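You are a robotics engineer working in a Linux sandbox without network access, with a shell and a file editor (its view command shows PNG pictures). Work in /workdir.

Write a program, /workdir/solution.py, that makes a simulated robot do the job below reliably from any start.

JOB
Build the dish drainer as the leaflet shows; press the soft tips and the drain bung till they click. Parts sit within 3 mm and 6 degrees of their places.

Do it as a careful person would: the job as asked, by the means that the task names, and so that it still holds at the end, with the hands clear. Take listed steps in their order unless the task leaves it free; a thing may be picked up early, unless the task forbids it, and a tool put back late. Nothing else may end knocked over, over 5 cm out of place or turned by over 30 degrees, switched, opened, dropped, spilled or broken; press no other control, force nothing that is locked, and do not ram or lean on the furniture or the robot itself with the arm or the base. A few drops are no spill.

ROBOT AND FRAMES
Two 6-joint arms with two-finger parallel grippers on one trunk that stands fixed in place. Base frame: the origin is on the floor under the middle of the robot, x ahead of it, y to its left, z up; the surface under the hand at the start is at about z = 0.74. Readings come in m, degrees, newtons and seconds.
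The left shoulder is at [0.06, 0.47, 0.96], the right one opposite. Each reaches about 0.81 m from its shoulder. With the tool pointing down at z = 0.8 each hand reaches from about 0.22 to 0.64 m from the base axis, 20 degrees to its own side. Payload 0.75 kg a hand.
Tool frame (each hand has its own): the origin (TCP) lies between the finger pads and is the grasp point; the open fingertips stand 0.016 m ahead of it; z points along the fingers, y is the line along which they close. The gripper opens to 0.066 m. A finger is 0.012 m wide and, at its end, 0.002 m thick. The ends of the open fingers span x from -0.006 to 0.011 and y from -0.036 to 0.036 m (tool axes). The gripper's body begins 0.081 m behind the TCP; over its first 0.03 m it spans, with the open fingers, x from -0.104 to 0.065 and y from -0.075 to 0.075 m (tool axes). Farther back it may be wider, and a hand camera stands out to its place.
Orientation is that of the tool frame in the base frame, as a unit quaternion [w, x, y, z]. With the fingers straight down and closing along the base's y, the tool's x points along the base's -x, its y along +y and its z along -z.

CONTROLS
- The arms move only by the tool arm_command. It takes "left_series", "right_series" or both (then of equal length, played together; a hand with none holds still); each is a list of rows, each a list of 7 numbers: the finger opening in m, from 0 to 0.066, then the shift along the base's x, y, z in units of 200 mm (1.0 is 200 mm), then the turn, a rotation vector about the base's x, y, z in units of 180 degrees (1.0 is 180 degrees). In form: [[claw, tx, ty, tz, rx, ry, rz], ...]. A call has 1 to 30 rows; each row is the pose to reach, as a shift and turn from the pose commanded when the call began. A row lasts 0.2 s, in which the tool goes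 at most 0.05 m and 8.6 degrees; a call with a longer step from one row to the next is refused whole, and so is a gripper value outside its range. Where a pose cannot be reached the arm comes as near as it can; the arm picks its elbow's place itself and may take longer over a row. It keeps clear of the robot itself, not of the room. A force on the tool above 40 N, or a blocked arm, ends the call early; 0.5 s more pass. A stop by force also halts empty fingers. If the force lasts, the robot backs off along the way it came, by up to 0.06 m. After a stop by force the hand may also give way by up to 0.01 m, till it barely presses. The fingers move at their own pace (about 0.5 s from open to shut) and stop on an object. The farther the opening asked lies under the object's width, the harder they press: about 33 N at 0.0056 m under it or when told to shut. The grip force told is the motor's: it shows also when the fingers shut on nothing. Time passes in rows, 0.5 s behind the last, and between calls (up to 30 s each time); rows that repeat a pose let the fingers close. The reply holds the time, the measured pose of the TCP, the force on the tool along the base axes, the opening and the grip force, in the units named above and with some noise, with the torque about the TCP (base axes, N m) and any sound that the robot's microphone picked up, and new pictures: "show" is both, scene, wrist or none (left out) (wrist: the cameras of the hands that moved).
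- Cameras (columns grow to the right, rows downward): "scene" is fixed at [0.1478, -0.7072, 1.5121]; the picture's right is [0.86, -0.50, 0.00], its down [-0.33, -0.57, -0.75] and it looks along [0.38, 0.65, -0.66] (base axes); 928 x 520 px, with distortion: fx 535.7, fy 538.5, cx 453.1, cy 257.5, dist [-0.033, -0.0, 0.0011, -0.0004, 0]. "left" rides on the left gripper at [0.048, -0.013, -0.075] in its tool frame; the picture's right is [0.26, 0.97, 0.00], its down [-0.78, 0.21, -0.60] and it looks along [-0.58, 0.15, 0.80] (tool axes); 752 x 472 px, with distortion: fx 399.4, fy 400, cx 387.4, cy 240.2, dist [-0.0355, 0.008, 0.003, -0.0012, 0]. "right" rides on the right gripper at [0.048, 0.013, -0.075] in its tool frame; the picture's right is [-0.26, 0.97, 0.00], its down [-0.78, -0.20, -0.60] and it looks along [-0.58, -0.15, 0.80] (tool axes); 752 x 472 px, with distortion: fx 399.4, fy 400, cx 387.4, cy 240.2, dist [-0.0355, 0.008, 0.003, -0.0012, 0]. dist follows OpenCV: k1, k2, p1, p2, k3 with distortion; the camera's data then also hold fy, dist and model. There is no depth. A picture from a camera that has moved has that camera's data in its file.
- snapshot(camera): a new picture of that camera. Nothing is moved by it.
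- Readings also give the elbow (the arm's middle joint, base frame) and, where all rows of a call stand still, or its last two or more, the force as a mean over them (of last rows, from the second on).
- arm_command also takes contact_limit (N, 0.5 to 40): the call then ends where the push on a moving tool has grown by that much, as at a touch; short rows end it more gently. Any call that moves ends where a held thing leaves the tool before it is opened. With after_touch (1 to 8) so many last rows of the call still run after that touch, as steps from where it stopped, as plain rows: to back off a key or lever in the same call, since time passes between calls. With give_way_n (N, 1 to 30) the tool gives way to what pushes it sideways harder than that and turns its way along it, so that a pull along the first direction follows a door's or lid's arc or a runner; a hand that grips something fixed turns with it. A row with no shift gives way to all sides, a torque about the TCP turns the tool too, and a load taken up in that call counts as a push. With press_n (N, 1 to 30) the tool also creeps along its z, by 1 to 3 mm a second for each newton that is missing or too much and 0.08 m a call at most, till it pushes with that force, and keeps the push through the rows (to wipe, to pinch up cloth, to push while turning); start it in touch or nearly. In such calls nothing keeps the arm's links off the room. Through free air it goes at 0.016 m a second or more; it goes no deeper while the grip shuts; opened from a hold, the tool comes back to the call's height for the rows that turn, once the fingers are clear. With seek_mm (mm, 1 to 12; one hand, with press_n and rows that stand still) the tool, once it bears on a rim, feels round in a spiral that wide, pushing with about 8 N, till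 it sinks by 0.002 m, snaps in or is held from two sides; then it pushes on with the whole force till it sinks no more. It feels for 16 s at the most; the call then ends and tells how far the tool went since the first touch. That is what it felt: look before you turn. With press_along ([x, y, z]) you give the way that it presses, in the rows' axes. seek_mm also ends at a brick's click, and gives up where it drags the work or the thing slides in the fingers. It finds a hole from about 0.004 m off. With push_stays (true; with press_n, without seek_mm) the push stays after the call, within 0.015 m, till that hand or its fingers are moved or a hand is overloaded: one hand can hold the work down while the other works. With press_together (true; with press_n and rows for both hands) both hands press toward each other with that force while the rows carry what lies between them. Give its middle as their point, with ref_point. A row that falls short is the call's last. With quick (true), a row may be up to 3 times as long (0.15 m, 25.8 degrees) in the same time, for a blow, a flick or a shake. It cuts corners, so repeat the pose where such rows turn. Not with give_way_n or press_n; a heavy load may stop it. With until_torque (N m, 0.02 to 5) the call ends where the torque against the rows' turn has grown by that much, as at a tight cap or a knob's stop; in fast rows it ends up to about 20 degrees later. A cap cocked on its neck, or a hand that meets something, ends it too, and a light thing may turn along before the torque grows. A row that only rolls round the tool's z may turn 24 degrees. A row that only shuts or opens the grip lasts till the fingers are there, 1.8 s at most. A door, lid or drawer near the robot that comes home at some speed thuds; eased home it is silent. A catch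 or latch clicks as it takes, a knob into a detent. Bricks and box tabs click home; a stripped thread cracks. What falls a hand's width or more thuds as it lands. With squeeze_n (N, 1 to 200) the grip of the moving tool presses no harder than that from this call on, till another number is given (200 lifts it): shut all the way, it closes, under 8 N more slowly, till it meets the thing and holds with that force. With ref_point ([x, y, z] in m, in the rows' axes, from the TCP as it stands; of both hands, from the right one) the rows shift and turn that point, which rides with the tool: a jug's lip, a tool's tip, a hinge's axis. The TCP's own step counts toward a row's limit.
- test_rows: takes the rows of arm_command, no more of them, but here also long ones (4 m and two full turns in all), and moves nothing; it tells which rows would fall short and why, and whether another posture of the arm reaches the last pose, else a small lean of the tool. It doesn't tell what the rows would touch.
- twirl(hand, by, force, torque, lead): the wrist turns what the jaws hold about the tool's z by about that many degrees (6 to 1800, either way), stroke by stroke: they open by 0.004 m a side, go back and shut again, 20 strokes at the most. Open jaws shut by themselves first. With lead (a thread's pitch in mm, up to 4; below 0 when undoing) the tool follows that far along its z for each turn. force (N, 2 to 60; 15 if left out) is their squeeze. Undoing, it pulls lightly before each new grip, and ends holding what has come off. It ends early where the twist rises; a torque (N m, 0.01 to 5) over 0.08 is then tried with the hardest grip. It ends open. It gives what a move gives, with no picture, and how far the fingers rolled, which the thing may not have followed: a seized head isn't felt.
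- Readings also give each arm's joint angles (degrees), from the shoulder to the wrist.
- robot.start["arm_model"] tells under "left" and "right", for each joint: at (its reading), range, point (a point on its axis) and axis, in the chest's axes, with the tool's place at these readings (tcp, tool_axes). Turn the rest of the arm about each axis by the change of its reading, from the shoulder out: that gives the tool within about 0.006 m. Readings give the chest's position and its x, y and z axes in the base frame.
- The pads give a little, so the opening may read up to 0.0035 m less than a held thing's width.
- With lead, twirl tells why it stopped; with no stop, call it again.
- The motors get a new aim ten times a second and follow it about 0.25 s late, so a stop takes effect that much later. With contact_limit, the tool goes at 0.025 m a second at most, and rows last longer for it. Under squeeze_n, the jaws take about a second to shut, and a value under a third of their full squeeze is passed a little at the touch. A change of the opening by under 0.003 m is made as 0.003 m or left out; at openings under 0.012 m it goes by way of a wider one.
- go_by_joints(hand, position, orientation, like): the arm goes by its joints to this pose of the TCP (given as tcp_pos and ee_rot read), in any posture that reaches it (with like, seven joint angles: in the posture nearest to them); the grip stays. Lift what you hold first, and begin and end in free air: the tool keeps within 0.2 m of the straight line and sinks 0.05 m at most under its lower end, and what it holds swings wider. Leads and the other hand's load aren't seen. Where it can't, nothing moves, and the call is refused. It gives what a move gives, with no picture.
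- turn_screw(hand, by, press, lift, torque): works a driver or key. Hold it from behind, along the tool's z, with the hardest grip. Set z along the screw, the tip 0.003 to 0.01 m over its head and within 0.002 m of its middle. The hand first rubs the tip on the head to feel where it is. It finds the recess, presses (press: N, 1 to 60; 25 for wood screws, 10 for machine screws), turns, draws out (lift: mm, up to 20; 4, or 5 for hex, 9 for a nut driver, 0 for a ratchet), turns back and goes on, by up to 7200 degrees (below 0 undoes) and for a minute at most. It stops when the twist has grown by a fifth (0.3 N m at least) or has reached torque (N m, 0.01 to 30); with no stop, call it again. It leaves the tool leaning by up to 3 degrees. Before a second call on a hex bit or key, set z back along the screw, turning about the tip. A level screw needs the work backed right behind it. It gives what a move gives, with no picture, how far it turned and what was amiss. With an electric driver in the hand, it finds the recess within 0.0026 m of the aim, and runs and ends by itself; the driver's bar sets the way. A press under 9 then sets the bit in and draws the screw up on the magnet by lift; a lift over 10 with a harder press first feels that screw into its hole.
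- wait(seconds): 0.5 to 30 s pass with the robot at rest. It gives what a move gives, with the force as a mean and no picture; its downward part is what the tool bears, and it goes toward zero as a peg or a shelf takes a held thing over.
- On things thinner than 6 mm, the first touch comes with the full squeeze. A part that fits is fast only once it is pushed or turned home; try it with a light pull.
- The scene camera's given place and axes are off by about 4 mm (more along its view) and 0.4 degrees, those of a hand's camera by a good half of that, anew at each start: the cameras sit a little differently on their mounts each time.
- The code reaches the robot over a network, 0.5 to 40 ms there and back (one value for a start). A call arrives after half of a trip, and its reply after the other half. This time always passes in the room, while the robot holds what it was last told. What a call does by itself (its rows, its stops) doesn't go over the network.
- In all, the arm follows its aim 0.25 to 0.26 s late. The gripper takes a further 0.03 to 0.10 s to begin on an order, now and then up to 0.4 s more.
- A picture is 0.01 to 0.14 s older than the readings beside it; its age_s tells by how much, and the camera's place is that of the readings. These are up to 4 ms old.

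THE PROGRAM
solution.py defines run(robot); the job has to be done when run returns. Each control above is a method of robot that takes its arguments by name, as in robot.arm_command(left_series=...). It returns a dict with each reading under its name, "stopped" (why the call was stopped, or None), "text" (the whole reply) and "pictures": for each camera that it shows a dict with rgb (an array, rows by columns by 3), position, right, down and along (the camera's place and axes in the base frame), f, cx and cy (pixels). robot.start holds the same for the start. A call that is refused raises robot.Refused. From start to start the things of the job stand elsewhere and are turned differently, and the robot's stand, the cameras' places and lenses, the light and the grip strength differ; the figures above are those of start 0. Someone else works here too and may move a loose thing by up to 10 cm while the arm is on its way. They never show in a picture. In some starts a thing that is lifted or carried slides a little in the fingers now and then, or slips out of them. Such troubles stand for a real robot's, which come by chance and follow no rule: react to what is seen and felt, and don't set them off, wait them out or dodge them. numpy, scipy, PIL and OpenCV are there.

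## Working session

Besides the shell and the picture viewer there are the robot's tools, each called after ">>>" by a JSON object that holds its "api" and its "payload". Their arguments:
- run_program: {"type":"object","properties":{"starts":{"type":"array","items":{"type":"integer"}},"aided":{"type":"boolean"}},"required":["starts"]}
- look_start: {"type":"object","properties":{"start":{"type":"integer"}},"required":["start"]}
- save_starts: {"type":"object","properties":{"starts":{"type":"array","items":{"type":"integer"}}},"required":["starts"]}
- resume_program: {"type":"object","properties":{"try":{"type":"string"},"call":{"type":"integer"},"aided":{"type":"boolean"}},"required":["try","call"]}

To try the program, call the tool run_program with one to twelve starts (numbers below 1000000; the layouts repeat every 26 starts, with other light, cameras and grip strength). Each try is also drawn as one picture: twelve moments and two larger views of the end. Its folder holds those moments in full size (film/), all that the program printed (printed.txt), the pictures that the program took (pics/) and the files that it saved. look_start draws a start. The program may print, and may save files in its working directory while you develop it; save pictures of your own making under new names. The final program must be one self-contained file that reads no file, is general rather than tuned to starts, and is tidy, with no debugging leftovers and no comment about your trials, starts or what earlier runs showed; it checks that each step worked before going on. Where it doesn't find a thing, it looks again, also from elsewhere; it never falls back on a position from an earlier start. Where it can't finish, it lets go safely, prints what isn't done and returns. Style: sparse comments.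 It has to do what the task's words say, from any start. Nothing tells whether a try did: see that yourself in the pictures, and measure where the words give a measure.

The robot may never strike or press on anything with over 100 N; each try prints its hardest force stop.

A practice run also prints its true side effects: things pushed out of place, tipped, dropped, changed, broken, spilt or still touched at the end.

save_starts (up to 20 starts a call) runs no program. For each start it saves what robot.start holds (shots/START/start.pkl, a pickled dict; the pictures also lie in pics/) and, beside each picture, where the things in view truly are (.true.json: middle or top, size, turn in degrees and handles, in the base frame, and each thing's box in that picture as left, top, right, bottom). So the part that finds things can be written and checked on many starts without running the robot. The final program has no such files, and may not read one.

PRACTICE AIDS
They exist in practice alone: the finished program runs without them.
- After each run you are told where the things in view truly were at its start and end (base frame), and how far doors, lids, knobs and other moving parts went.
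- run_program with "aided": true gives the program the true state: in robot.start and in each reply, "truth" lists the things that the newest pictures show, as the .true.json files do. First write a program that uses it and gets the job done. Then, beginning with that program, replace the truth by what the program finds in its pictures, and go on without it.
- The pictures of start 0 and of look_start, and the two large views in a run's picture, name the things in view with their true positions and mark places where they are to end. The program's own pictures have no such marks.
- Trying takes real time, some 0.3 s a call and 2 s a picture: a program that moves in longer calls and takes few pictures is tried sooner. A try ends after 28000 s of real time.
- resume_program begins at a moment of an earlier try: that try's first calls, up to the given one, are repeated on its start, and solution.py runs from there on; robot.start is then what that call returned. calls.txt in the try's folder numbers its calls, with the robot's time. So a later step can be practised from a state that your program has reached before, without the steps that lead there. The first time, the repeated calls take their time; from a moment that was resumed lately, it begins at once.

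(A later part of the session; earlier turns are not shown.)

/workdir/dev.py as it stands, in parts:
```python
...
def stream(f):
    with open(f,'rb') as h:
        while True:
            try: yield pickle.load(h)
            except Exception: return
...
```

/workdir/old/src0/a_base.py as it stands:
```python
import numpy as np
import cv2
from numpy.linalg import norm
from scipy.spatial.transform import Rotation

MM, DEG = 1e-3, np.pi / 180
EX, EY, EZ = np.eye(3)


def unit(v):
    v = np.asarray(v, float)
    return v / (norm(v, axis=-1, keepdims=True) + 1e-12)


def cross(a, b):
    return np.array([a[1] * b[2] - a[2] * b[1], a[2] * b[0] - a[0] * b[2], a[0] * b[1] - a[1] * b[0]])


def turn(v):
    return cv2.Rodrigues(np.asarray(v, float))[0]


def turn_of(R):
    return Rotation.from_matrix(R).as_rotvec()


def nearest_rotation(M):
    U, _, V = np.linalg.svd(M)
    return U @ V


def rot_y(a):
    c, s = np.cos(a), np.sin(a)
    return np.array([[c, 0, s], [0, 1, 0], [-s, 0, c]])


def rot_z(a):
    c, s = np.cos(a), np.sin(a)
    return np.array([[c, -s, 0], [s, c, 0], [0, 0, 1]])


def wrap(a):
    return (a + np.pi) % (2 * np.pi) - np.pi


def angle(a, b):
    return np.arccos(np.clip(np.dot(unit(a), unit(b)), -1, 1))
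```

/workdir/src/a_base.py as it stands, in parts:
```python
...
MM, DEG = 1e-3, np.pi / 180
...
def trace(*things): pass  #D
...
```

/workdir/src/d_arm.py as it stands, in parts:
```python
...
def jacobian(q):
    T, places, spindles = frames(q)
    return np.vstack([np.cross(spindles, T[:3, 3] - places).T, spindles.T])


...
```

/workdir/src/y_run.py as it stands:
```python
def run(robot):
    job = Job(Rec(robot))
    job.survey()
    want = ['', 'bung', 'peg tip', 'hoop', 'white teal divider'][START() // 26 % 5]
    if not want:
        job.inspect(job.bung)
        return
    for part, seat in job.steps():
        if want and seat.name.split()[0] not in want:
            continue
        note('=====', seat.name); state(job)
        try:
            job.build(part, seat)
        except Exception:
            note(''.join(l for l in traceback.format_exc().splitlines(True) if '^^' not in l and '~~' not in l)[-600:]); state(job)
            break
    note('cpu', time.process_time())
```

View /workdir/v/a.png

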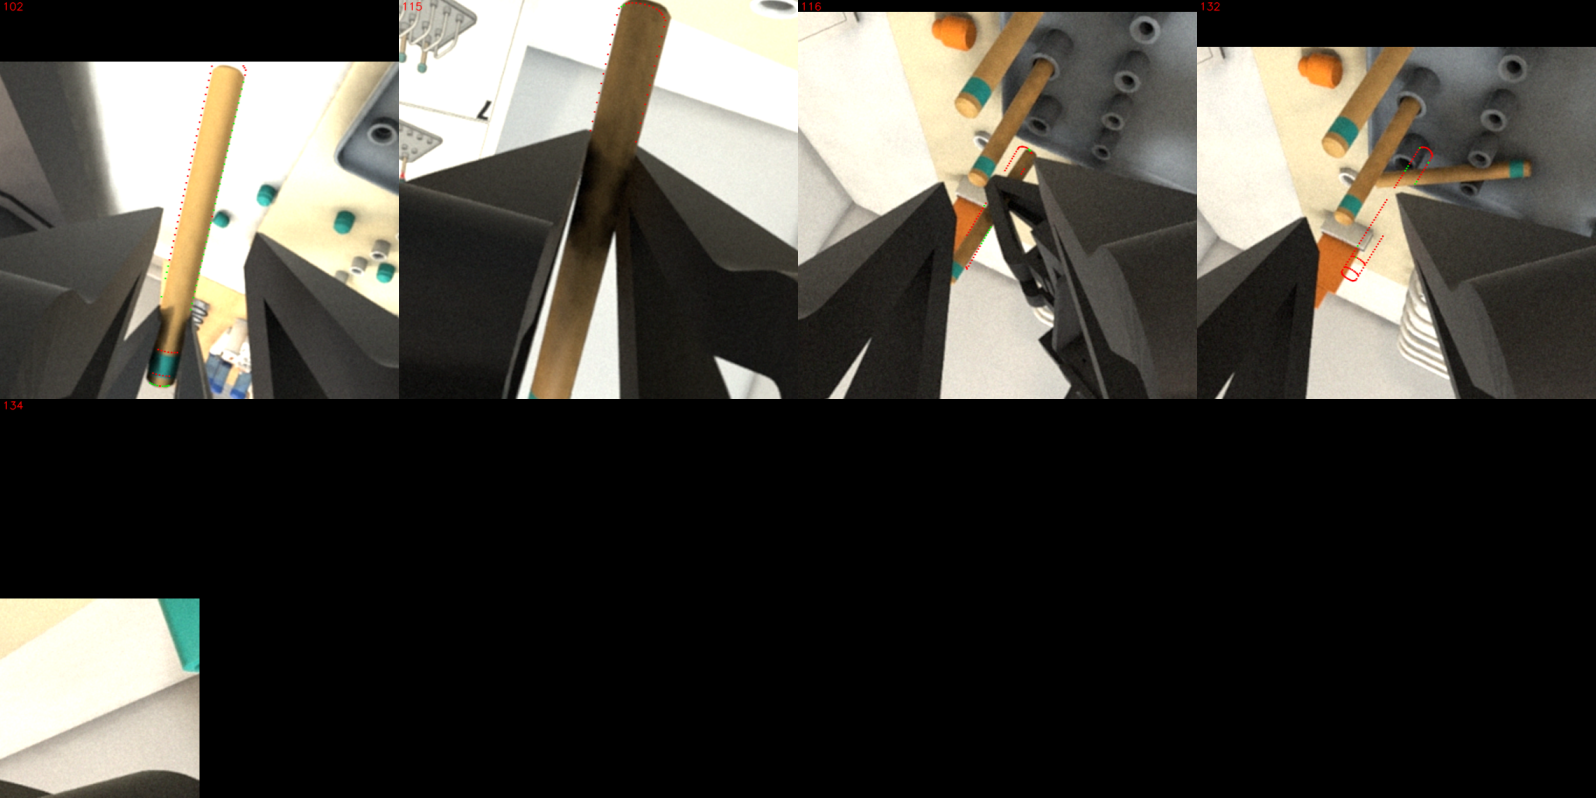

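```bash
cd /workdir && cat > t.py <<'E'
from dev import *
rows=[]
for s in (34,60,52,112):
    for n,name,free,q0,q1,meant,aim,q,bias in stream('runs/014_start%d/trace.pkl'%s):
        if free: rows.append((s,n,name,q0,q1,meant,aim,q,bias))
print(len(rows))
Q0,Q1,M,A,Q,Bi=(np.array([r[i] for r in rows])/DEG for i in range(3,9))
E=Q-Q1; mv=Q1-Q0
lever=np.array([norm(jacobian(q*DEG)[:3],axis=0) for q in Q1])*DEG*1e3
big=norm(mv*lever,axis=1)>8
for nm,k in(('big',big),('small',~big)):
    print(nm,k.sum(),'rms deg',np.sqrt((E[k]**2).mean(0)),'rms mm',np.sqrt(((E*lever)[k]**2).mean(0)),'cart',np.sqrt(np.mean([(jacobian(q*DEG)[:3]@e*DEG*1e3)**2 for q,e in zip(Q1[k],E[k])],0)))
for j in range(5):
    print('j',j+1,end=' ')
    for lo,hi in((-99,-1),(-1,-.3),(-.3,-.05),(-.05,.05),(.05,.3),(.3,1),(1,99)):
        k=(mv[:,j]>lo)&(mv[:,j]<=hi); print('| %d %.2f±%.2f'%(k.sum(),E[k,j].mean(),E[k,j].std()) if k.any() else '| -',end=' ')
    print()
for r,e,m,b in list(zip(rows,E,mv,Bi))[60:84]: print(r[0],r[1],r[2][0],'mv',m[:5],'err',e[:5],'aim-q',((r[6]-r[7])/DEG)[:5])
E
python3 t.py 2>&1 | cut -c1-220
```

```text
222
big 97 rms deg [0.11 0.23 0.4  0.34 0.34 0.35] rms mm [0.98 2.65 3.19 0.84 1.18 0.  ] cart [1.04 0.99 1.45]
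small 125 rms deg [0.08 0.14 0.32 0.35 0.25 0.36] rms mm [0.81 1.54 2.56 0.82 0.88 0.  ] cart [0.91 0.99 1.63]
j 1 | 30 -0.00±0.13 | 11 -0.02±0.13 | 62 -0.00±0.08 | 57 0.00±0.06 | 56 -0.00±0.10 | 5 0.04±0.11 | 1 -0.15±0.00 
j 2 | 22 0.03±0.15 | 5 -0.17±0.25 | 28 -0.11±0.18 | 44 -0.01±0.05 | 41 0.03±0.13 | 26 0.03±0.23 | 56 -0.05±0.23 
j 3 | 39 0.12±0.40 | 42 0.01±0.40 | 41 -0.09±0.22 | 22 0.01±0.31 | 31 0.12±0.24 | 33 0.13±0.39 | 14 0.03±0.45 
j 4 | 25 -0.02±0.34 | 44 0.04±0.37 | 38 -0.03±0.28 | 19 0.07±0.23 | 36 -0.05±0.33 | 36 -0.02±0.41 | 24 -0.01±0.38 
j 5 | 51 0.09±0.36 | 27 -0.12±0.28 | 32 -0.04±0.23 | 18 0.03±0.23 | 51 0.04±0.22 | 20 -0.10±0.25 | 23 -0.07±0.35 
60 164 r mv [-0.07  0.08 -0.03  0.35  0.03] err [ 0.05  0.03  0.06 -0.23  0.08] aim-q [-0.02 -0.08 -0.31 -0.01  0.53]
60 168 r mv [-0.13 -5.69  0.96  1.18  2.12] err [0.11 0.1  0.44 0.03 0.08] aim-q [-0.13 -2.35 -0.16 -0.08  0.51]
60 173 r mv [ 0.21  1.89 -2.28 -3.38  2.23] err [ 0.06  0.08 -0.28 -0.03  0.54] aim-q [ 0.05 -0.83 -0.2   0.1  -0.31]
60 174 r mv [-0.06  0.1   0.51 -0.01 -0.94] err [-0.01  0.04  0.12  0.14 -0.25] aim-q [-0.12 -0.87 -0.27  0.01 -0.39]
60 175 r mv [ 0.01 -0.04 -0.12 -0.14  0.25] err [ 0.06  0.01 -0.   -0.68 -0.06] aim-q [-0.09 -2.96 -0.48  0.58 -0.25]
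60 176 r mv [-0.06 -0.01  0.    0.68  0.06] err [-0.03 -0.02  0.18  0.42 -0.16] aim-q [-0.09 -2.4  -0.55 -0.22 -0.09]
60 177 r mv [ 0.03  0.02 -0.18 -0.42  0.16] err [ 0.    0.    0.11  0.21 -0.15] aim-q [ 0.02 -1.67 -0.59  0.25  0.06]
60 193 r mv [-2.34  2.64 -1.03 -1.05 -2.51] err [ 0.1   0.13 -0.13 -0.35  0.34] aim-q [-0.31 -0.29 -0.93 -0.15 -0.05]
60 194 r mv [-1.59  1.88 -0.74 -0.95 -1.85] err [-0.1   0.02 -0.31  0.13 -0.06] aim-q [-0.2  -0.31 -0.61 -0.27  0.01]
60 195 r mv [ 0.1  -0.02  0.31 -0.13  0.06] err [ 0.11  0.02 -0.28  0.06  0.27] aim-q [ 0.07 -1.97  0.09 -0.34  0.25]
60 196 r mv [-0.11 -0.02  0.28 -0.06 -0.27] err [-0.05 -0.02 -0.23  0.15  0.06] aim-q [-0.15 -1.96  0.32 -0.48 -0.05]
60 197 r mv [ 0.05  0.02  0.23 -0.15 -0.06] err [ 0.1  -0.04 -0.08 -0.07 -0.06] aim-q [-0.03 -1.03  0.4  -0.41  0.01]
60 198 r mv [-0.1   0.04  0.08  0.07  0.06] err [ 0.07 -0.01  0.13 -0.33 -0.06] aim-q [-0.22 -0.53  0.27 -0.42  0.32]
60 202 r mv [-0.12 -4.64  0.25  3.13  2.03] err [-0.08  0.09 -0.04 -0.34 -0.1 ] aim-q [-0.14 -2.78 -0.62 -0.1   0.41]
60 206 r mv [-1.01  4.08 -6.69  2.51  6.65] err [ 0.03 -1.19  1.98  0.49 -1.06] aim-q [-0.16  0.41 -2.43 -0.01  1.28]
60 209 r mv [-0.48 -0.71  2.35  1.87 -2.62] err [ 0.13 -0.49  1.29 -0.27 -0.63] aim-q [-0.3  -2.92 -1.01  0.28  0.19]
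60 210 r mv [-0.13  0.57 -0.87  0.31  0.14] err [-0.03  0.23 -0.04 -0.2   0.35] aim-q [-0.27 -0.03 -1.62  0.48  0.31]
60 211 r mv [ 0.03 -0.23  0.04  0.2  -0.35] err [-0.18 -0.43  0.95  0.32 -0.23] aim-q [ 0.02 -2.5  -1.58  0.16  0.42]
60 212 r mv [ 0.18  0.43 -0.95 -0.32  0.23] err [ 0.02 -0.4   0.83  0.29 -0.27] aim-q [ 0.09  0.37 -2.45 -0.26  0.58]
60 213 r mv [-0.02  0.4  -0.83 -0.29  0.27] err [ 0.04  0.23  0.14 -0.29 -0.08] aim-q [-0.2  -0.03 -1.8   0.03  0.66]
60 230 r mv [ 0.29  2.78  0.38 -0.58 -3.13] err [-0.1  -0.1   0.45  0.35 -0.53] aim-q [ 0.21 -0.08 -0.53 -0.35  0.23]
60 231 r mv [ 0.14  1.76 -0.09 -0.33 -1.48] err [-0.01  0.37 -0.61 -0.08  0.66] aim-q [ 0.22 -0.45 -0.41 -0.28 -0.43]
60 235 r mv [-0.19 -3.64 -0.09  0.41  3.44] err [0.01 0.05 0.1  0.08 0.28] aim-q [-0.15 -3.03 -0.54  0.1   0.27]
60 238 r mv [ 0.08  7.61 -7.41 -0.07  5.38] err [ 0.21  0.05  0.37 -0.33 -0.21] aim-q [ 0.01 -0.25 -0.89  0.04  0.49]
```

```bash
cd /workdir; ls; wc -l src/*.py; cat mk.sh lg.sh; ls runs
```

```text
G.pkl
__pycache__
cat.py
dev.py
extra.json
hull.npy
lg.sh
mk.sh
old
pfit.py
pics
runs
shots
solution.py
src
start0
t.py
tplan.py
v
   213 src/a_base.py
   274 src/b_cam.py
   120 src/c_kit.py
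   283 src/d_arm.py
   299 src/e_shape.py
    95 src/f_room.py
   141 src/g_plan.py
   280 src/h_look.py
   154 src/i_hands.py
    77 src/j_job.py
    39 src/x_dev.py
    17 src/y_run.py
  1992 total
#!/bin/bash
cd /workdir; (echo 'import os; os.environ["OMP_NUM_THREADS"]=os.environ["OPENBLAS_NUM_THREADS"]="1"'; cat src/[a-w]_*.py src/x_dev.py ${@:-src/y_run.py}) > solution.py; python3 -m py_compile solution.py
#!/bin/bash
# lg.sh run [pattern to drop]
sed -n '/=====/,$p' /workdir/runs/$1/log.txt | grep -vE "${2:-travel|  look|settle}" | sed -E 's/  +/ /g; s/\[ /[/g' | cut -c1-${W:-170}
002_start1
004_start0
005_start0
005_start1
006_start0
006_start18
006_start3
007_start1
008_start1
008_start2
009_start0
010_start0
011_start0
012_start0
012_start1
012_start15
012_start22
012_start7
012_start8
013_start112
013_start14
013_start18
013_start20
013_start34
013_start36
013_start60
013_start78
013_start9
014_start112
014_start34
014_start52
014_start60
old0
old18
old3
```

```bash
cd /workdir; cat src/a_base.py src/b_cam.py
```

```text
"""Builds the dish drainer. Places are in the kit's frame: the origin lies on the table under the tray's middle."""
import copy
import functools
import re

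import cv2
import numpy as np
from numpy.linalg import norm
from scipy.sparse.csgraph import dijkstra
from scipy.spatial import cKDTree
from scipy.spatial.transform import Rotation

MM, DEG = 1e-3, np.pi / 180
EX, EY, EZ = np.eye(3)


def note(*words): pass  #D
def record(*things): pass  #D
def trace(*things): pass  #D
UNITS = np.repeat([1e3, 1 / DEG], 3)  #D
class Trouble(Exception):
    """A step did not work out."""


class Dropped(Trouble):
    """The fingers have lost their part."""


# ---------------------------------------------------------------- geometry (poses are 4 x 4 matrices)

def unit(v):
    v = np.asarray(v, float)
    return v / (norm(v, axis=-1, keepdims=True) + 1e-12)


def angle(a, b):
    return np.arccos(np.clip((unit(a) * unit(b)).sum(-1), -1, 1))


def wrap(a):
    return (a + np.pi) % (2 * np.pi) - np.pi


def about(axis, a):
    a = np.asarray(a, float)
    i, j = (axis + 1) % 3, (axis + 2) % 3
    R = np.zeros(a.shape + (3, 3))
    R[..., axis, axis] = 1
    R[..., i, i] = R[..., j, j] = np.cos(a)
    R[..., j, i] = np.sin(a)
    R[..., i, j] = -R[..., j, i]
    return R


def rot_x(a):
    return about(0, a)


def rot_y(a):
    return about(1, a)


def rot_z(a):
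    return about(2, a)


def turn(v):
    return cv2.Rodrigues(np.asarray(v, float))[0]


def turn_of(R):
    return Rotation.from_matrix(R).as_rotvec()


def nearest_rotation(M):
    U, _, V = np.linalg.svd(M)
    return U @ V


def axes(z, y):
    """Rotation with this z axis and a y axis as near as can be to the given one."""
    z = unit(z)
    x = unit(np.cross(y, z))
    return np.stack(np.broadcast_arrays(x, np.cross(z, x), z), -1)


def pose(p=(0, 0, 0), R=np.eye(3)):
    p = np.asarray(p, float)
    T = np.zeros(np.broadcast_shapes(p.shape[:-1], R.shape[:-2]) + (4, 4))
    T[..., :3, :3], T[..., :3, 3], T[..., 3, 3] = R, p, 1
    return T


def inverse(T):
    R = np.swapaxes(T[..., :3, :3], -1, -2)
    return pose(-(R @ T[..., :3, 3:])[..., 0], R)


def moved(T, P):
    """The points P carried by the pose or poses T."""
    P = np.asarray(P, float)
    if P.ndim == 1:
        return T[..., :3, :3] @ P + T[..., :3, 3]
    return P @ np.swapaxes(T[..., :3, :3], -1, -2) + T[..., None, :3, 3]


def offset(A, B):
    """Shift and turn that take pose B to pose A."""
    return np.r_[A[:3, 3] - B[:3, 3], turn_of(A[:3, :3] @ B[:3, :3].T)]


def nudged(T, x):
    return pose(T[:3, 3] + x[:3], turn(x[3:]) @ T[:3, :3])


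def raised(T, height):
    return pose(np.multiply.outer(height, EZ)) @ T


def backed(T, way):
    return T @ pose(np.multiply.outer(way, -EZ))


def spread(shift, turning):
    """Information matrix of a pose that is known to so many metres and radians."""
    return np.diag(1 / np.r_[np.broadcast_to(shift, 3), np.broadcast_to(turning, 3)] ** 2.)


def softened(info, doubt):
    """The information that is left when a pose has this further doubt, itself given as information."""
    return np.linalg.inv(np.linalg.inv(info + np.eye(6)) + np.linalg.inv(doubt))


def taken_at(info, point):
    """Information that holds for a turn about this point, for a turn about the origin instead."""
    A = np.eye(6)
    A[:3, 3:] = np.cross(np.eye(3), point).T
    return A.T @ info @ A


def grid(*values):
    return [a.ravel() for a in np.meshgrid(*values, indexing='ij')]


def disc(radius, step):
    x, y = grid(*[np.arange(-int(radius / step), int(radius / step) + 1) * step] * 2)
    return np.c_[x, y, 0 * x][np.hypot(x, y) <= radius]


# Things take up room as balls (x, y, z, radius) or as convex solids with eight corners.

def balls(P, r):
    P = np.reshape(P, (-1, 3))
    return np.c_[P, np.full(len(P), r)]


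def chain(P, r, step):
    """Balls along a line through the points P."""
    P = np.asarray(P, float)
    along = np.r_[0, np.cumsum(norm(np.diff(P, axis=0), axis=1))]
    at = np.linspace(0, along[-1], int(along[-1] / step) + 2)
    return balls(np.array([np.interp(at, along, c) for c in P.T]).T, r)


def carried(T, B):
    return np.c_[moved(T, B[:, :3]), B[:, 3]]


def corners(low, high):
    return np.array([[x, y, z] for x in (low[0], high[0]) for y in (low[1], high[1]) for z in (low[2], high[2])], float)


def wedge(a, b):
    """The solid between two rectangles, each given as x from, x to, y from, y to and z in mm."""
    return np.array([(r[i], r[j], r[4]) for i in (0, 1) for j in (2, 3) for r in (a, b)]) * MM


def faces(solids):
    """Outward normals and offsets of the solids' faces."""
    a, b, c = (solids[:, list(k)] for k in ((0, 4, 0, 2, 0, 1), (1, 5, 1, 3, 2, 3), (2, 6, 4, 6, 4, 5)))
    n = unit(np.cross(b - a, c - a))
    n *= np.sign((n * (a - solids.mean(1, keepdims=True))).sum(2, keepdims=True))
    return n.astype(np.float32), -(n * a).sum(2, keepdims=True).astype(np.float32)


def skin(solids, step):
    """Points along the solids' edges."""
    first, second = np.array([(i, i + bit) for bit in (1, 2, 4) for i in range(8) if not i & bit]).T
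    a, way = solids[:, first].reshape(-1, 3), (solids[:, second] - solids[:, first]).reshape(-1, 3)
    count = (norm(way, axis=1) / step).astype(int)
    edge, k = np.nonzero(np.arange(count.max(initial=0)) < count[:, None])
    return np.vstack([solids.reshape(-1, 3), a[edge] + way[edge] * ((k + 1) / (count[edge] + 1))[:, None]])


def gap(solids, P):
    """How far each point is at least from all the solids."""
    flat = np.ascontiguousarray(P.reshape(-1, 3).T, np.float32)
    least = np.full(flat.shape[1], 9, np.float32)
    for n, d in zip(*faces(solids)):
        least = np.minimum(least, (n @ flat + d).max(0))
    return least.reshape(P.shape[:-1])


def struck(solids, eye, rays, grow=0.):
    """For each ray, at how many times its length it first meets a solid; 9 if it meets none."""
    first = np.full(len(rays), 9, np.float32)
    rays = np.ascontiguousarray(rays.T, np.float32)
    for n, d in zip(*faces(solids)):
        slope = n @ rays + 1e-9
        t = (grow - n @ eye.astype(np.float32)[:, None] - d) / slope
        enter, leave = np.where(slope < 0, t, -9).max(0), np.where(slope < 0, 9, t).min(0)
        first = np.where((enter < leave) & (enter > 0), np.minimum(first, enter), first)
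    return first


# ---------------------------------------------------------------- pictures and edge fitting

GREY, WHITE, YELLOW, TEAL, ORANGE, LIT, ANY, BUSY = range(8)
MIXES = [(.34, .4, .26), (0, .2, .8), (.8, .5, -1.3), (-1, .6, .4), (1, -.8, -.2)]
BLEED = np.array([0, 0, 0, .5, .3, 0, 0])  # pixels by which a pale ground eats into a strong colour


class Picture:
    """A picture with its lens, its camera's pose T (right, down, along) and the depth of what hides the view."""

    def __init__(self, data):
        self.rgb = np.asarray(data['rgb'])
        self.h, self.w = self.rgb.shape[:2]
        self.f = np.array([data['f'], data.get('fy', data['f'])], float)
        self.c = np.array([data['cx'], data['cy']], float)
        self.dist = np.array(data.get('dist', np.zeros(5)), float)
        self.T = pose(data['position'], nearest_rotation(np.array([data['right'], data['down'], data['along']], float).T))
        self.front = self.covered = np.full((self.h // 2 + 1, self.w // 2 + 1), 9, np.float32)
        self.layers = {}

    @property
    def eye(self):
        return self.T[:3, 3]

    def layer(self, kind):
        """Log brightness or a log colour ratio, so that contrast does not depend on the light."""
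        if not self.layers:
            self.layers['log'] = np.log(cv2.GaussianBlur(self.rgb.astype(np.float32), (0, 0), .7) + 10)
        if kind == LIT and kind not in self.layers:
            grey = np.exp(self.layer(GREY))
            self.layers[kind] = np.clip(grey / np.percentile(grey[::4, ::4], 80), .4, .75).astype(np.float32) * 2
        if kind == BUSY and kind not in self.layers:
            self.layers[kind] = cv2.blur((slopes(self, GREY, 1.) ** 2).sum(2), (11, 11))
        if kind == ANY and kind not in self.layers:
            self.layers[kind] = np.dstack([self.layer(GREY), self.layer(YELLOW)])
        if kind not in self.layers:
            self.layers[kind] = cv2.transform(self.layers['log'], np.array([MIXES[kind]], np.float32))
        return self.layers[kind]

    def lens(self, X):
        z = np.maximum(X[..., 2], 1e-3)
        x, y = X[..., 0] / z, X[..., 1] / z
        k1, k2, p1, p2, k3 = self.dist
        r2 = np.minimum(x * x + y * y, 2.5)
        g = 1 + r2 * (k1 + r2 * (k2 + r2 * k3))
        xc, yc = np.clip(x, -1.6, 1.6), np.clip(y, -1.6, 1.6)
        u = x * g + 2 * p1 * xc * yc + p2 * (r2 + 2 * xc * xc)
        v = y * g + 2 * p2 * xc * yc + p1 * (r2 + 2 * yc * yc)
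        return np.stack([u, v], -1) * self.f + self.c

    def local(self, P):
        return (np.asarray(P) - self.eye) @ self.T[:3, :3]

    def project(self, P):
        return self.lens(self.local(P))

    def ray(self, uv):
        uv = np.asarray(uv, float)
        n = cv2.undistortPoints(((uv - self.c) / self.f).reshape(-1, 1, 2), np.eye(3), self.dist).reshape(uv.shape)
        return unit(np.concatenate([n, np.ones(uv.shape[:-1] + (1,))], -1) @ self.T[:3, :3].T)

    def on_plane(self, uv, z):
        d = self.ray(uv)
        return self.eye + d * ((z - self.eye[2]) / np.minimum(d[..., 2], -1e-3))[..., None]

    def open_at(self, uv, depth, border=3):
        ok = (depth > .015) & (uv >= border).all(-1) & (uv < np.array([self.w, self.h]) - 1 - border).all(-1)
        ij = np.where(ok[..., None], uv / 2 + .5, 0).astype(int)
        return ok & (self.front[ij[..., 1], ij[..., 0]] > depth)

    def shows(self, P, border=3):
        X = self.local(P)
        return self.open_at(self.lens(X), X[..., 2], border)

    def sample(self, image, uv):
        flat = uv.astype(np.float32).reshape(-1, uv.shape[-2], 2)
        out = [cv2.remap(image, b, None, cv2.INTER_LINEAR, borderMode=cv2.BORDER_REPLICATE)
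               for b in np.array_split(flat, len(flat) // 30000 + 1)]
        return np.concatenate(out).reshape(uv.shape[:-1] + image.shape[2:])

    def cover(self, solids):
        """These solids hide what lies behind them for good."""
        rays = self.ray(np.stack(np.meshgrid(np.arange(0, self.w + 4, 4), np.arange(0, self.h + 4, 4)), -1) + 1.)
        seen = [C for C in solids if (self.local(C)[:, 2] > .02).any()]
        depth = struck(np.array(seen), self.eye, (rays / (rays @ self.T[:3, 2:3])).reshape(-1, 3), .0012).reshape(rays.shape[:2])
        self.front = self.covered = depth.repeat(2, 0).repeat(2, 1)[:self.h // 2 + 1, :self.w // 2 + 1]

    def hide(self, B):
        """These balls hide what lies behind them until the next call."""
        X = self.local(B[:, :3])
        uv = self.lens(X)
        size = B[:, 3] * self.f[0] * norm(X, axis=1) / np.maximum(X[:, 2], .02) ** 2 + 1.5
        near = (X[:, 2] > .02) & (np.abs(uv - self.c) < self.c + 30 + size[:, None]).all(1)
        front = np.full_like(self.covered, 9)
        for (u, v), r, depth in sorted(zip(uv[near].tolist(), size[near].tolist(), X[near, 2].tolist()), key=lambda b: -b[2]):
            cv2.circle(front, (round(u * 4), round(v * 4)), round(r * 4), depth + .002, -1, shift=3)
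        self.front = np.minimum(front, self.covered)

    def seen_from(self, T):
        """The same picture, placed in the frame T."""
        twin = copy.copy(self)
        twin.T = inverse(T) @ self.T
        return twin


# An edge set has one row for each point: place (3), tangent (3), outward (3), layer, sign, weight, length.
# The sign is +1 where the layer grows outward, -1 where it falls and 0 where it may do either.

def edges(P, T, O, kind, sign, weight, length):
    P = np.atleast_2d(P)
    E = np.empty((len(P), 13))
    E[:, :3], E[:, 3:6], E[:, 6:9] = P, T, O
    E[:, 9], E[:, 10], E[:, 11], E[:, 12] = kind, sign, weight, length
    return E


def line(a, b, outward, kind, sign, weight=1., step=.004):
    a, b = np.asarray(a, float), np.asarray(b, float)
    n = max(2, int(norm(b - a) / step))
    return edges(a + (b - a) * ((np.arange(n) + .5) / n)[:, None], unit(b - a), outward, kind, sign, weight, norm(b - a) / n)


def rings(C, r, kind, sign, weight=1., n=16):
    """Level circles about one or more middles."""
    a = np.tile((np.arange(n) + .5) * 2 * np.pi / n, len(np.atleast_2d(C)))
    O = np.c_[np.cos(a), np.sin(a), 0 * a]
    return edges(np.repeat(np.atleast_2d(C), n, 0) + O * r, np.c_[-O[:, 1], O[:, 0], 0 * a], O, kind, sign, weight, 2 * np.pi * r / n)


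def rod(P, T, r, eye, kind, sign, weight, length):
    """Both outlines of a round rod that runs through the points P along T."""
    D = eye - P
    D = D - T * (D * T).sum(-1, keepdims=True)
    s = np.minimum(r / norm(D, axis=1), .9)[:, None]
    D = unit(D)
    side = np.cross(T, D) * np.sqrt(1 - s * s)
    return np.vstack([edges(P + o * r, T, o, kind, sign, weight, length) for o in (D * s + side, D * s - side)])


def facing(E, eye):
    """How squarely the outward side of each edge point faces the eye."""
    return (E[:, 6:9] * unit(eye - E[:, :3])).sum(1)


def placed(E, T):
    E = E.copy()
    E[:, :9] = (E[:, :9].reshape(-1, 3) @ T[:3, :3].T).reshape(-1, 9)
    E[:, :3] += T[:3, 3]
    return E


def in_picture(pic, E):
    """Pixel, outward normal and weight of each edge point."""
    uv, along, out = pic.project(np.stack([E[:, :3], E[:, :3] + E[:, 3:6] * 1e-4, E[:, :3] + E[:, 6:9] * 1e-4]))
    t = (along - uv) * 1e4
    size = norm(t, axis=1) + 1e-9
    n = np.c_[t[:, 1], -t[:, 0]] / size[:, None]
    n *= np.where((n * (out - uv)).sum(1) < 0, -1, 1)[:, None]
    return uv, n, E[:, 11] * np.minimum(1, size * E[:, 12] / 5)


def match(pic, E, reach, floor=.012):
    """For each edge point the nearest strong edge of its sign: pixel, normal, weight (0 if none), full weight."""
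    uv, n, w = in_picture(pic, E)
    steps = np.arange(-reach - 1, reach + 1.01, .5)
    t = np.c_[-n[:, 1], n[:, 0]]
    at = uv[:, None, None] + n[:, None, None] * steps[:, None] + t[:, None, None] * np.array([-1., 0, 1])[:, None, None]
    g = np.zeros((len(E), len(steps) - 2))
    for kind in np.unique(E[:, 9]):
        own = E[:, 9] == kind
        profile = pic.sample(pic.layer(int(kind)), at[own]).mean(1)
        rise = profile[:, 2:] - profile[:, :-2]
        g[own] = norm(rise, axis=2) if kind == ANY else rise
    g = np.where(E[:, 10:11] == 0, np.abs(g), g * E[:, 10:11])
    mid, s = g[:, 1:-1], steps[2:-2]
    peak = (mid >= g[:, :-2]) & (mid > g[:, 2:]) & (mid > floor)
    score = np.where(peak, np.sqrt(np.abs(mid)) * np.exp(-.5 * (s / (.6 * reach)) ** 2), 0)
    rows, k = np.arange(len(E)), score.argmax(1)
    a, b, c = g[rows, k], g[rows, k + 1], g[rows, k + 2]
    d = s[k] + .25 * (a - c) / np.minimum(a - 2 * b + c, -1e-9) * peak[rows, k]
    found = uv + n * (d - E[:, 10] * BLEED[E[:, 9].astype(int)])[:, None]
    good = peak[rows, k] * pic.open_at(found, pic.local(E[:, :3])[:, 2], 1) * np.clip(b / (4 * floor), 0, 1)
    return found, n, w * good, w


def seen_edges(pic, shape, T):
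    E = placed(shape(moved(inverse(T), pic.eye)), T)
    return E[pic.shows(E[:, :3])]


class Fit:
    """Pose T of a shape, fitted to the edges in some pictures. The guess counts with the information prior."""

    def __init__(self, pics, shape, guess, prior, reaches=(8, 5, 3, 2), start=None, floor=.012):
        T = guess if start is None else start
        self.info, self.share, self.support, self.missed = np.zeros((6, 6)), 0., 0., 0.
        for reach in reaches:
            sets = [(pic, seen_edges(pic, shape, T)) for pic in pics]
            found = [(pic, moved(inverse(T), E[:, :3])) + match(pic, E, reach, floor) for pic, E in sets if len(E)]
            if not found:
                break
            for _ in range(3):
                H, g, hit, total = np.zeros((6, 6)), np.zeros(6), 0., 1e-9
                for pic, local, uv, n, w, full in found:
                    P = moved(T, local)
                    at = pic.project(P + np.eye(4, 3, -1)[:, None] * 1e-5)
                    r = ((uv - at[0]) * n).sum(1)
                    S = ((at[1:] - at[0]) * n).sum(2).T * 1e5
                    J = np.c_[S, np.cross(P - T[:3, 3], S)]
                    k = w / (1 + (r / (.25 * reach)) ** 2)
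                    H += J.T @ (J * k[:, None])
                    g += J.T @ (k * r)
                    hit += (w * (np.abs(r) < 1.2)).sum()
                    total += full.sum()
                T = nudged(T, np.linalg.solve(H + prior, g - prior @ offset(T, guess)))
            self.info, self.support, self.share, self.missed = H, hit, hit / total, total - hit
        self.T, self.off = T, offset(T, guess)
        self.cov = np.linalg.inv(self.info + prior)


def fit_camera(pic, E, prior, reaches, start=None, floor=.012):
    """Fits the camera's pose to edges whose places are known; the picture is left as it was."""
    T = pic.T
    own = placed(E, inverse(T))
    fit = Fit([pic], lambda eye: own, T, prior, reaches, None if start is None else T @ inverse(start) @ T, floor)
    fit.T = T @ inverse(fit.T) @ T
    return fit


def slopes(pic, kind, blur=1.6):
    """Gradient of a layer, with strong and weak edges made much alike."""
    if ('slope', kind, blur) not in pic.layers:
        soft = cv2.GaussianBlur(pic.layer(kind), (0, 0), blur)
        gx, gy = cv2.Sobel(soft, -1, 1, 0, scale=1 / 8), cv2.Sobel(soft, -1, 0, 1, scale=1 / 8)
        if kind == ANY:
            second = np.less(*np.dsplit(gx * gx + gy * gy, 2))[..., 0]
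            gx, gy = np.where(second, gx[..., 1], gx[..., 0]), np.where(second, gy[..., 1], gy[..., 0])
        size = np.sqrt((.032 / blur) ** 2 + gx * gx + gy * gy)
        pic.layers['slope', kind, blur] = np.dstack([gx / size, gy / size])
    return pic.layers['slope', kind, blur]


def thinned(w, count):
    """About so many indices, drawn evenly by the weights w."""
    return np.nonzero(np.diff(np.floor(np.cumsum(np.r_[0, w]) * min(1., count / (w.sum() + 1e-9)))))[0]


def search_picture(pic, E, span, rolls=(0.,), keep=1, step=3):
    """Best shifts (pixels) and rolls about the picture's middle for laying the edge set on the picture."""
    uv, n, w = in_picture(pic, E)
    pick = thinned(w, 350)
    if len(pick) < 8:
        return []
    uv, n, E = uv[pick], n[pick], E[pick]
    du, dv = grid(*[np.arange(-span, span + 1, step)] * 2)
    pad, free = span + 60, cv2.resize(cv2.erode(pic.front, None), (pic.w, pic.h))[..., None] > .2
    scores = np.zeros((len(rolls), len(du)))
    for kind in np.unique(E[:, 9]):
        G = np.pad(slopes(pic, int(kind)) * free, ((pad, pad), (pad, pad), (0, 0)))
        own = E[:, 9] == kind
        for i, roll in enumerate(rolls):
            M = rot_z(roll)[:2, :2]
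            at = np.round((uv[own] - pic.c) @ M.T + pic.c).astype(int) + pad
            dot = (G[at[:, 1:] + dv, at[:, :1] + du] * (n[own] @ M.T)[:, None]).sum(2)
            dot = np.maximum(np.where(E[own, 10:11] == 0, np.abs(dot), dot * E[own, 10:11]), 0)
            scores[i] += (dot * dot * dot).sum(0)
    out = []
    for _ in range(keep):
        i, k = np.unravel_index(scores.argmax(), scores.shape)
        out.append((np.array([du[k], dv[k]], float), rolls[i]))
        scores[:, np.hypot(du - du[k], dv - dv[k]) < 3 * step] = 0
    return out
```

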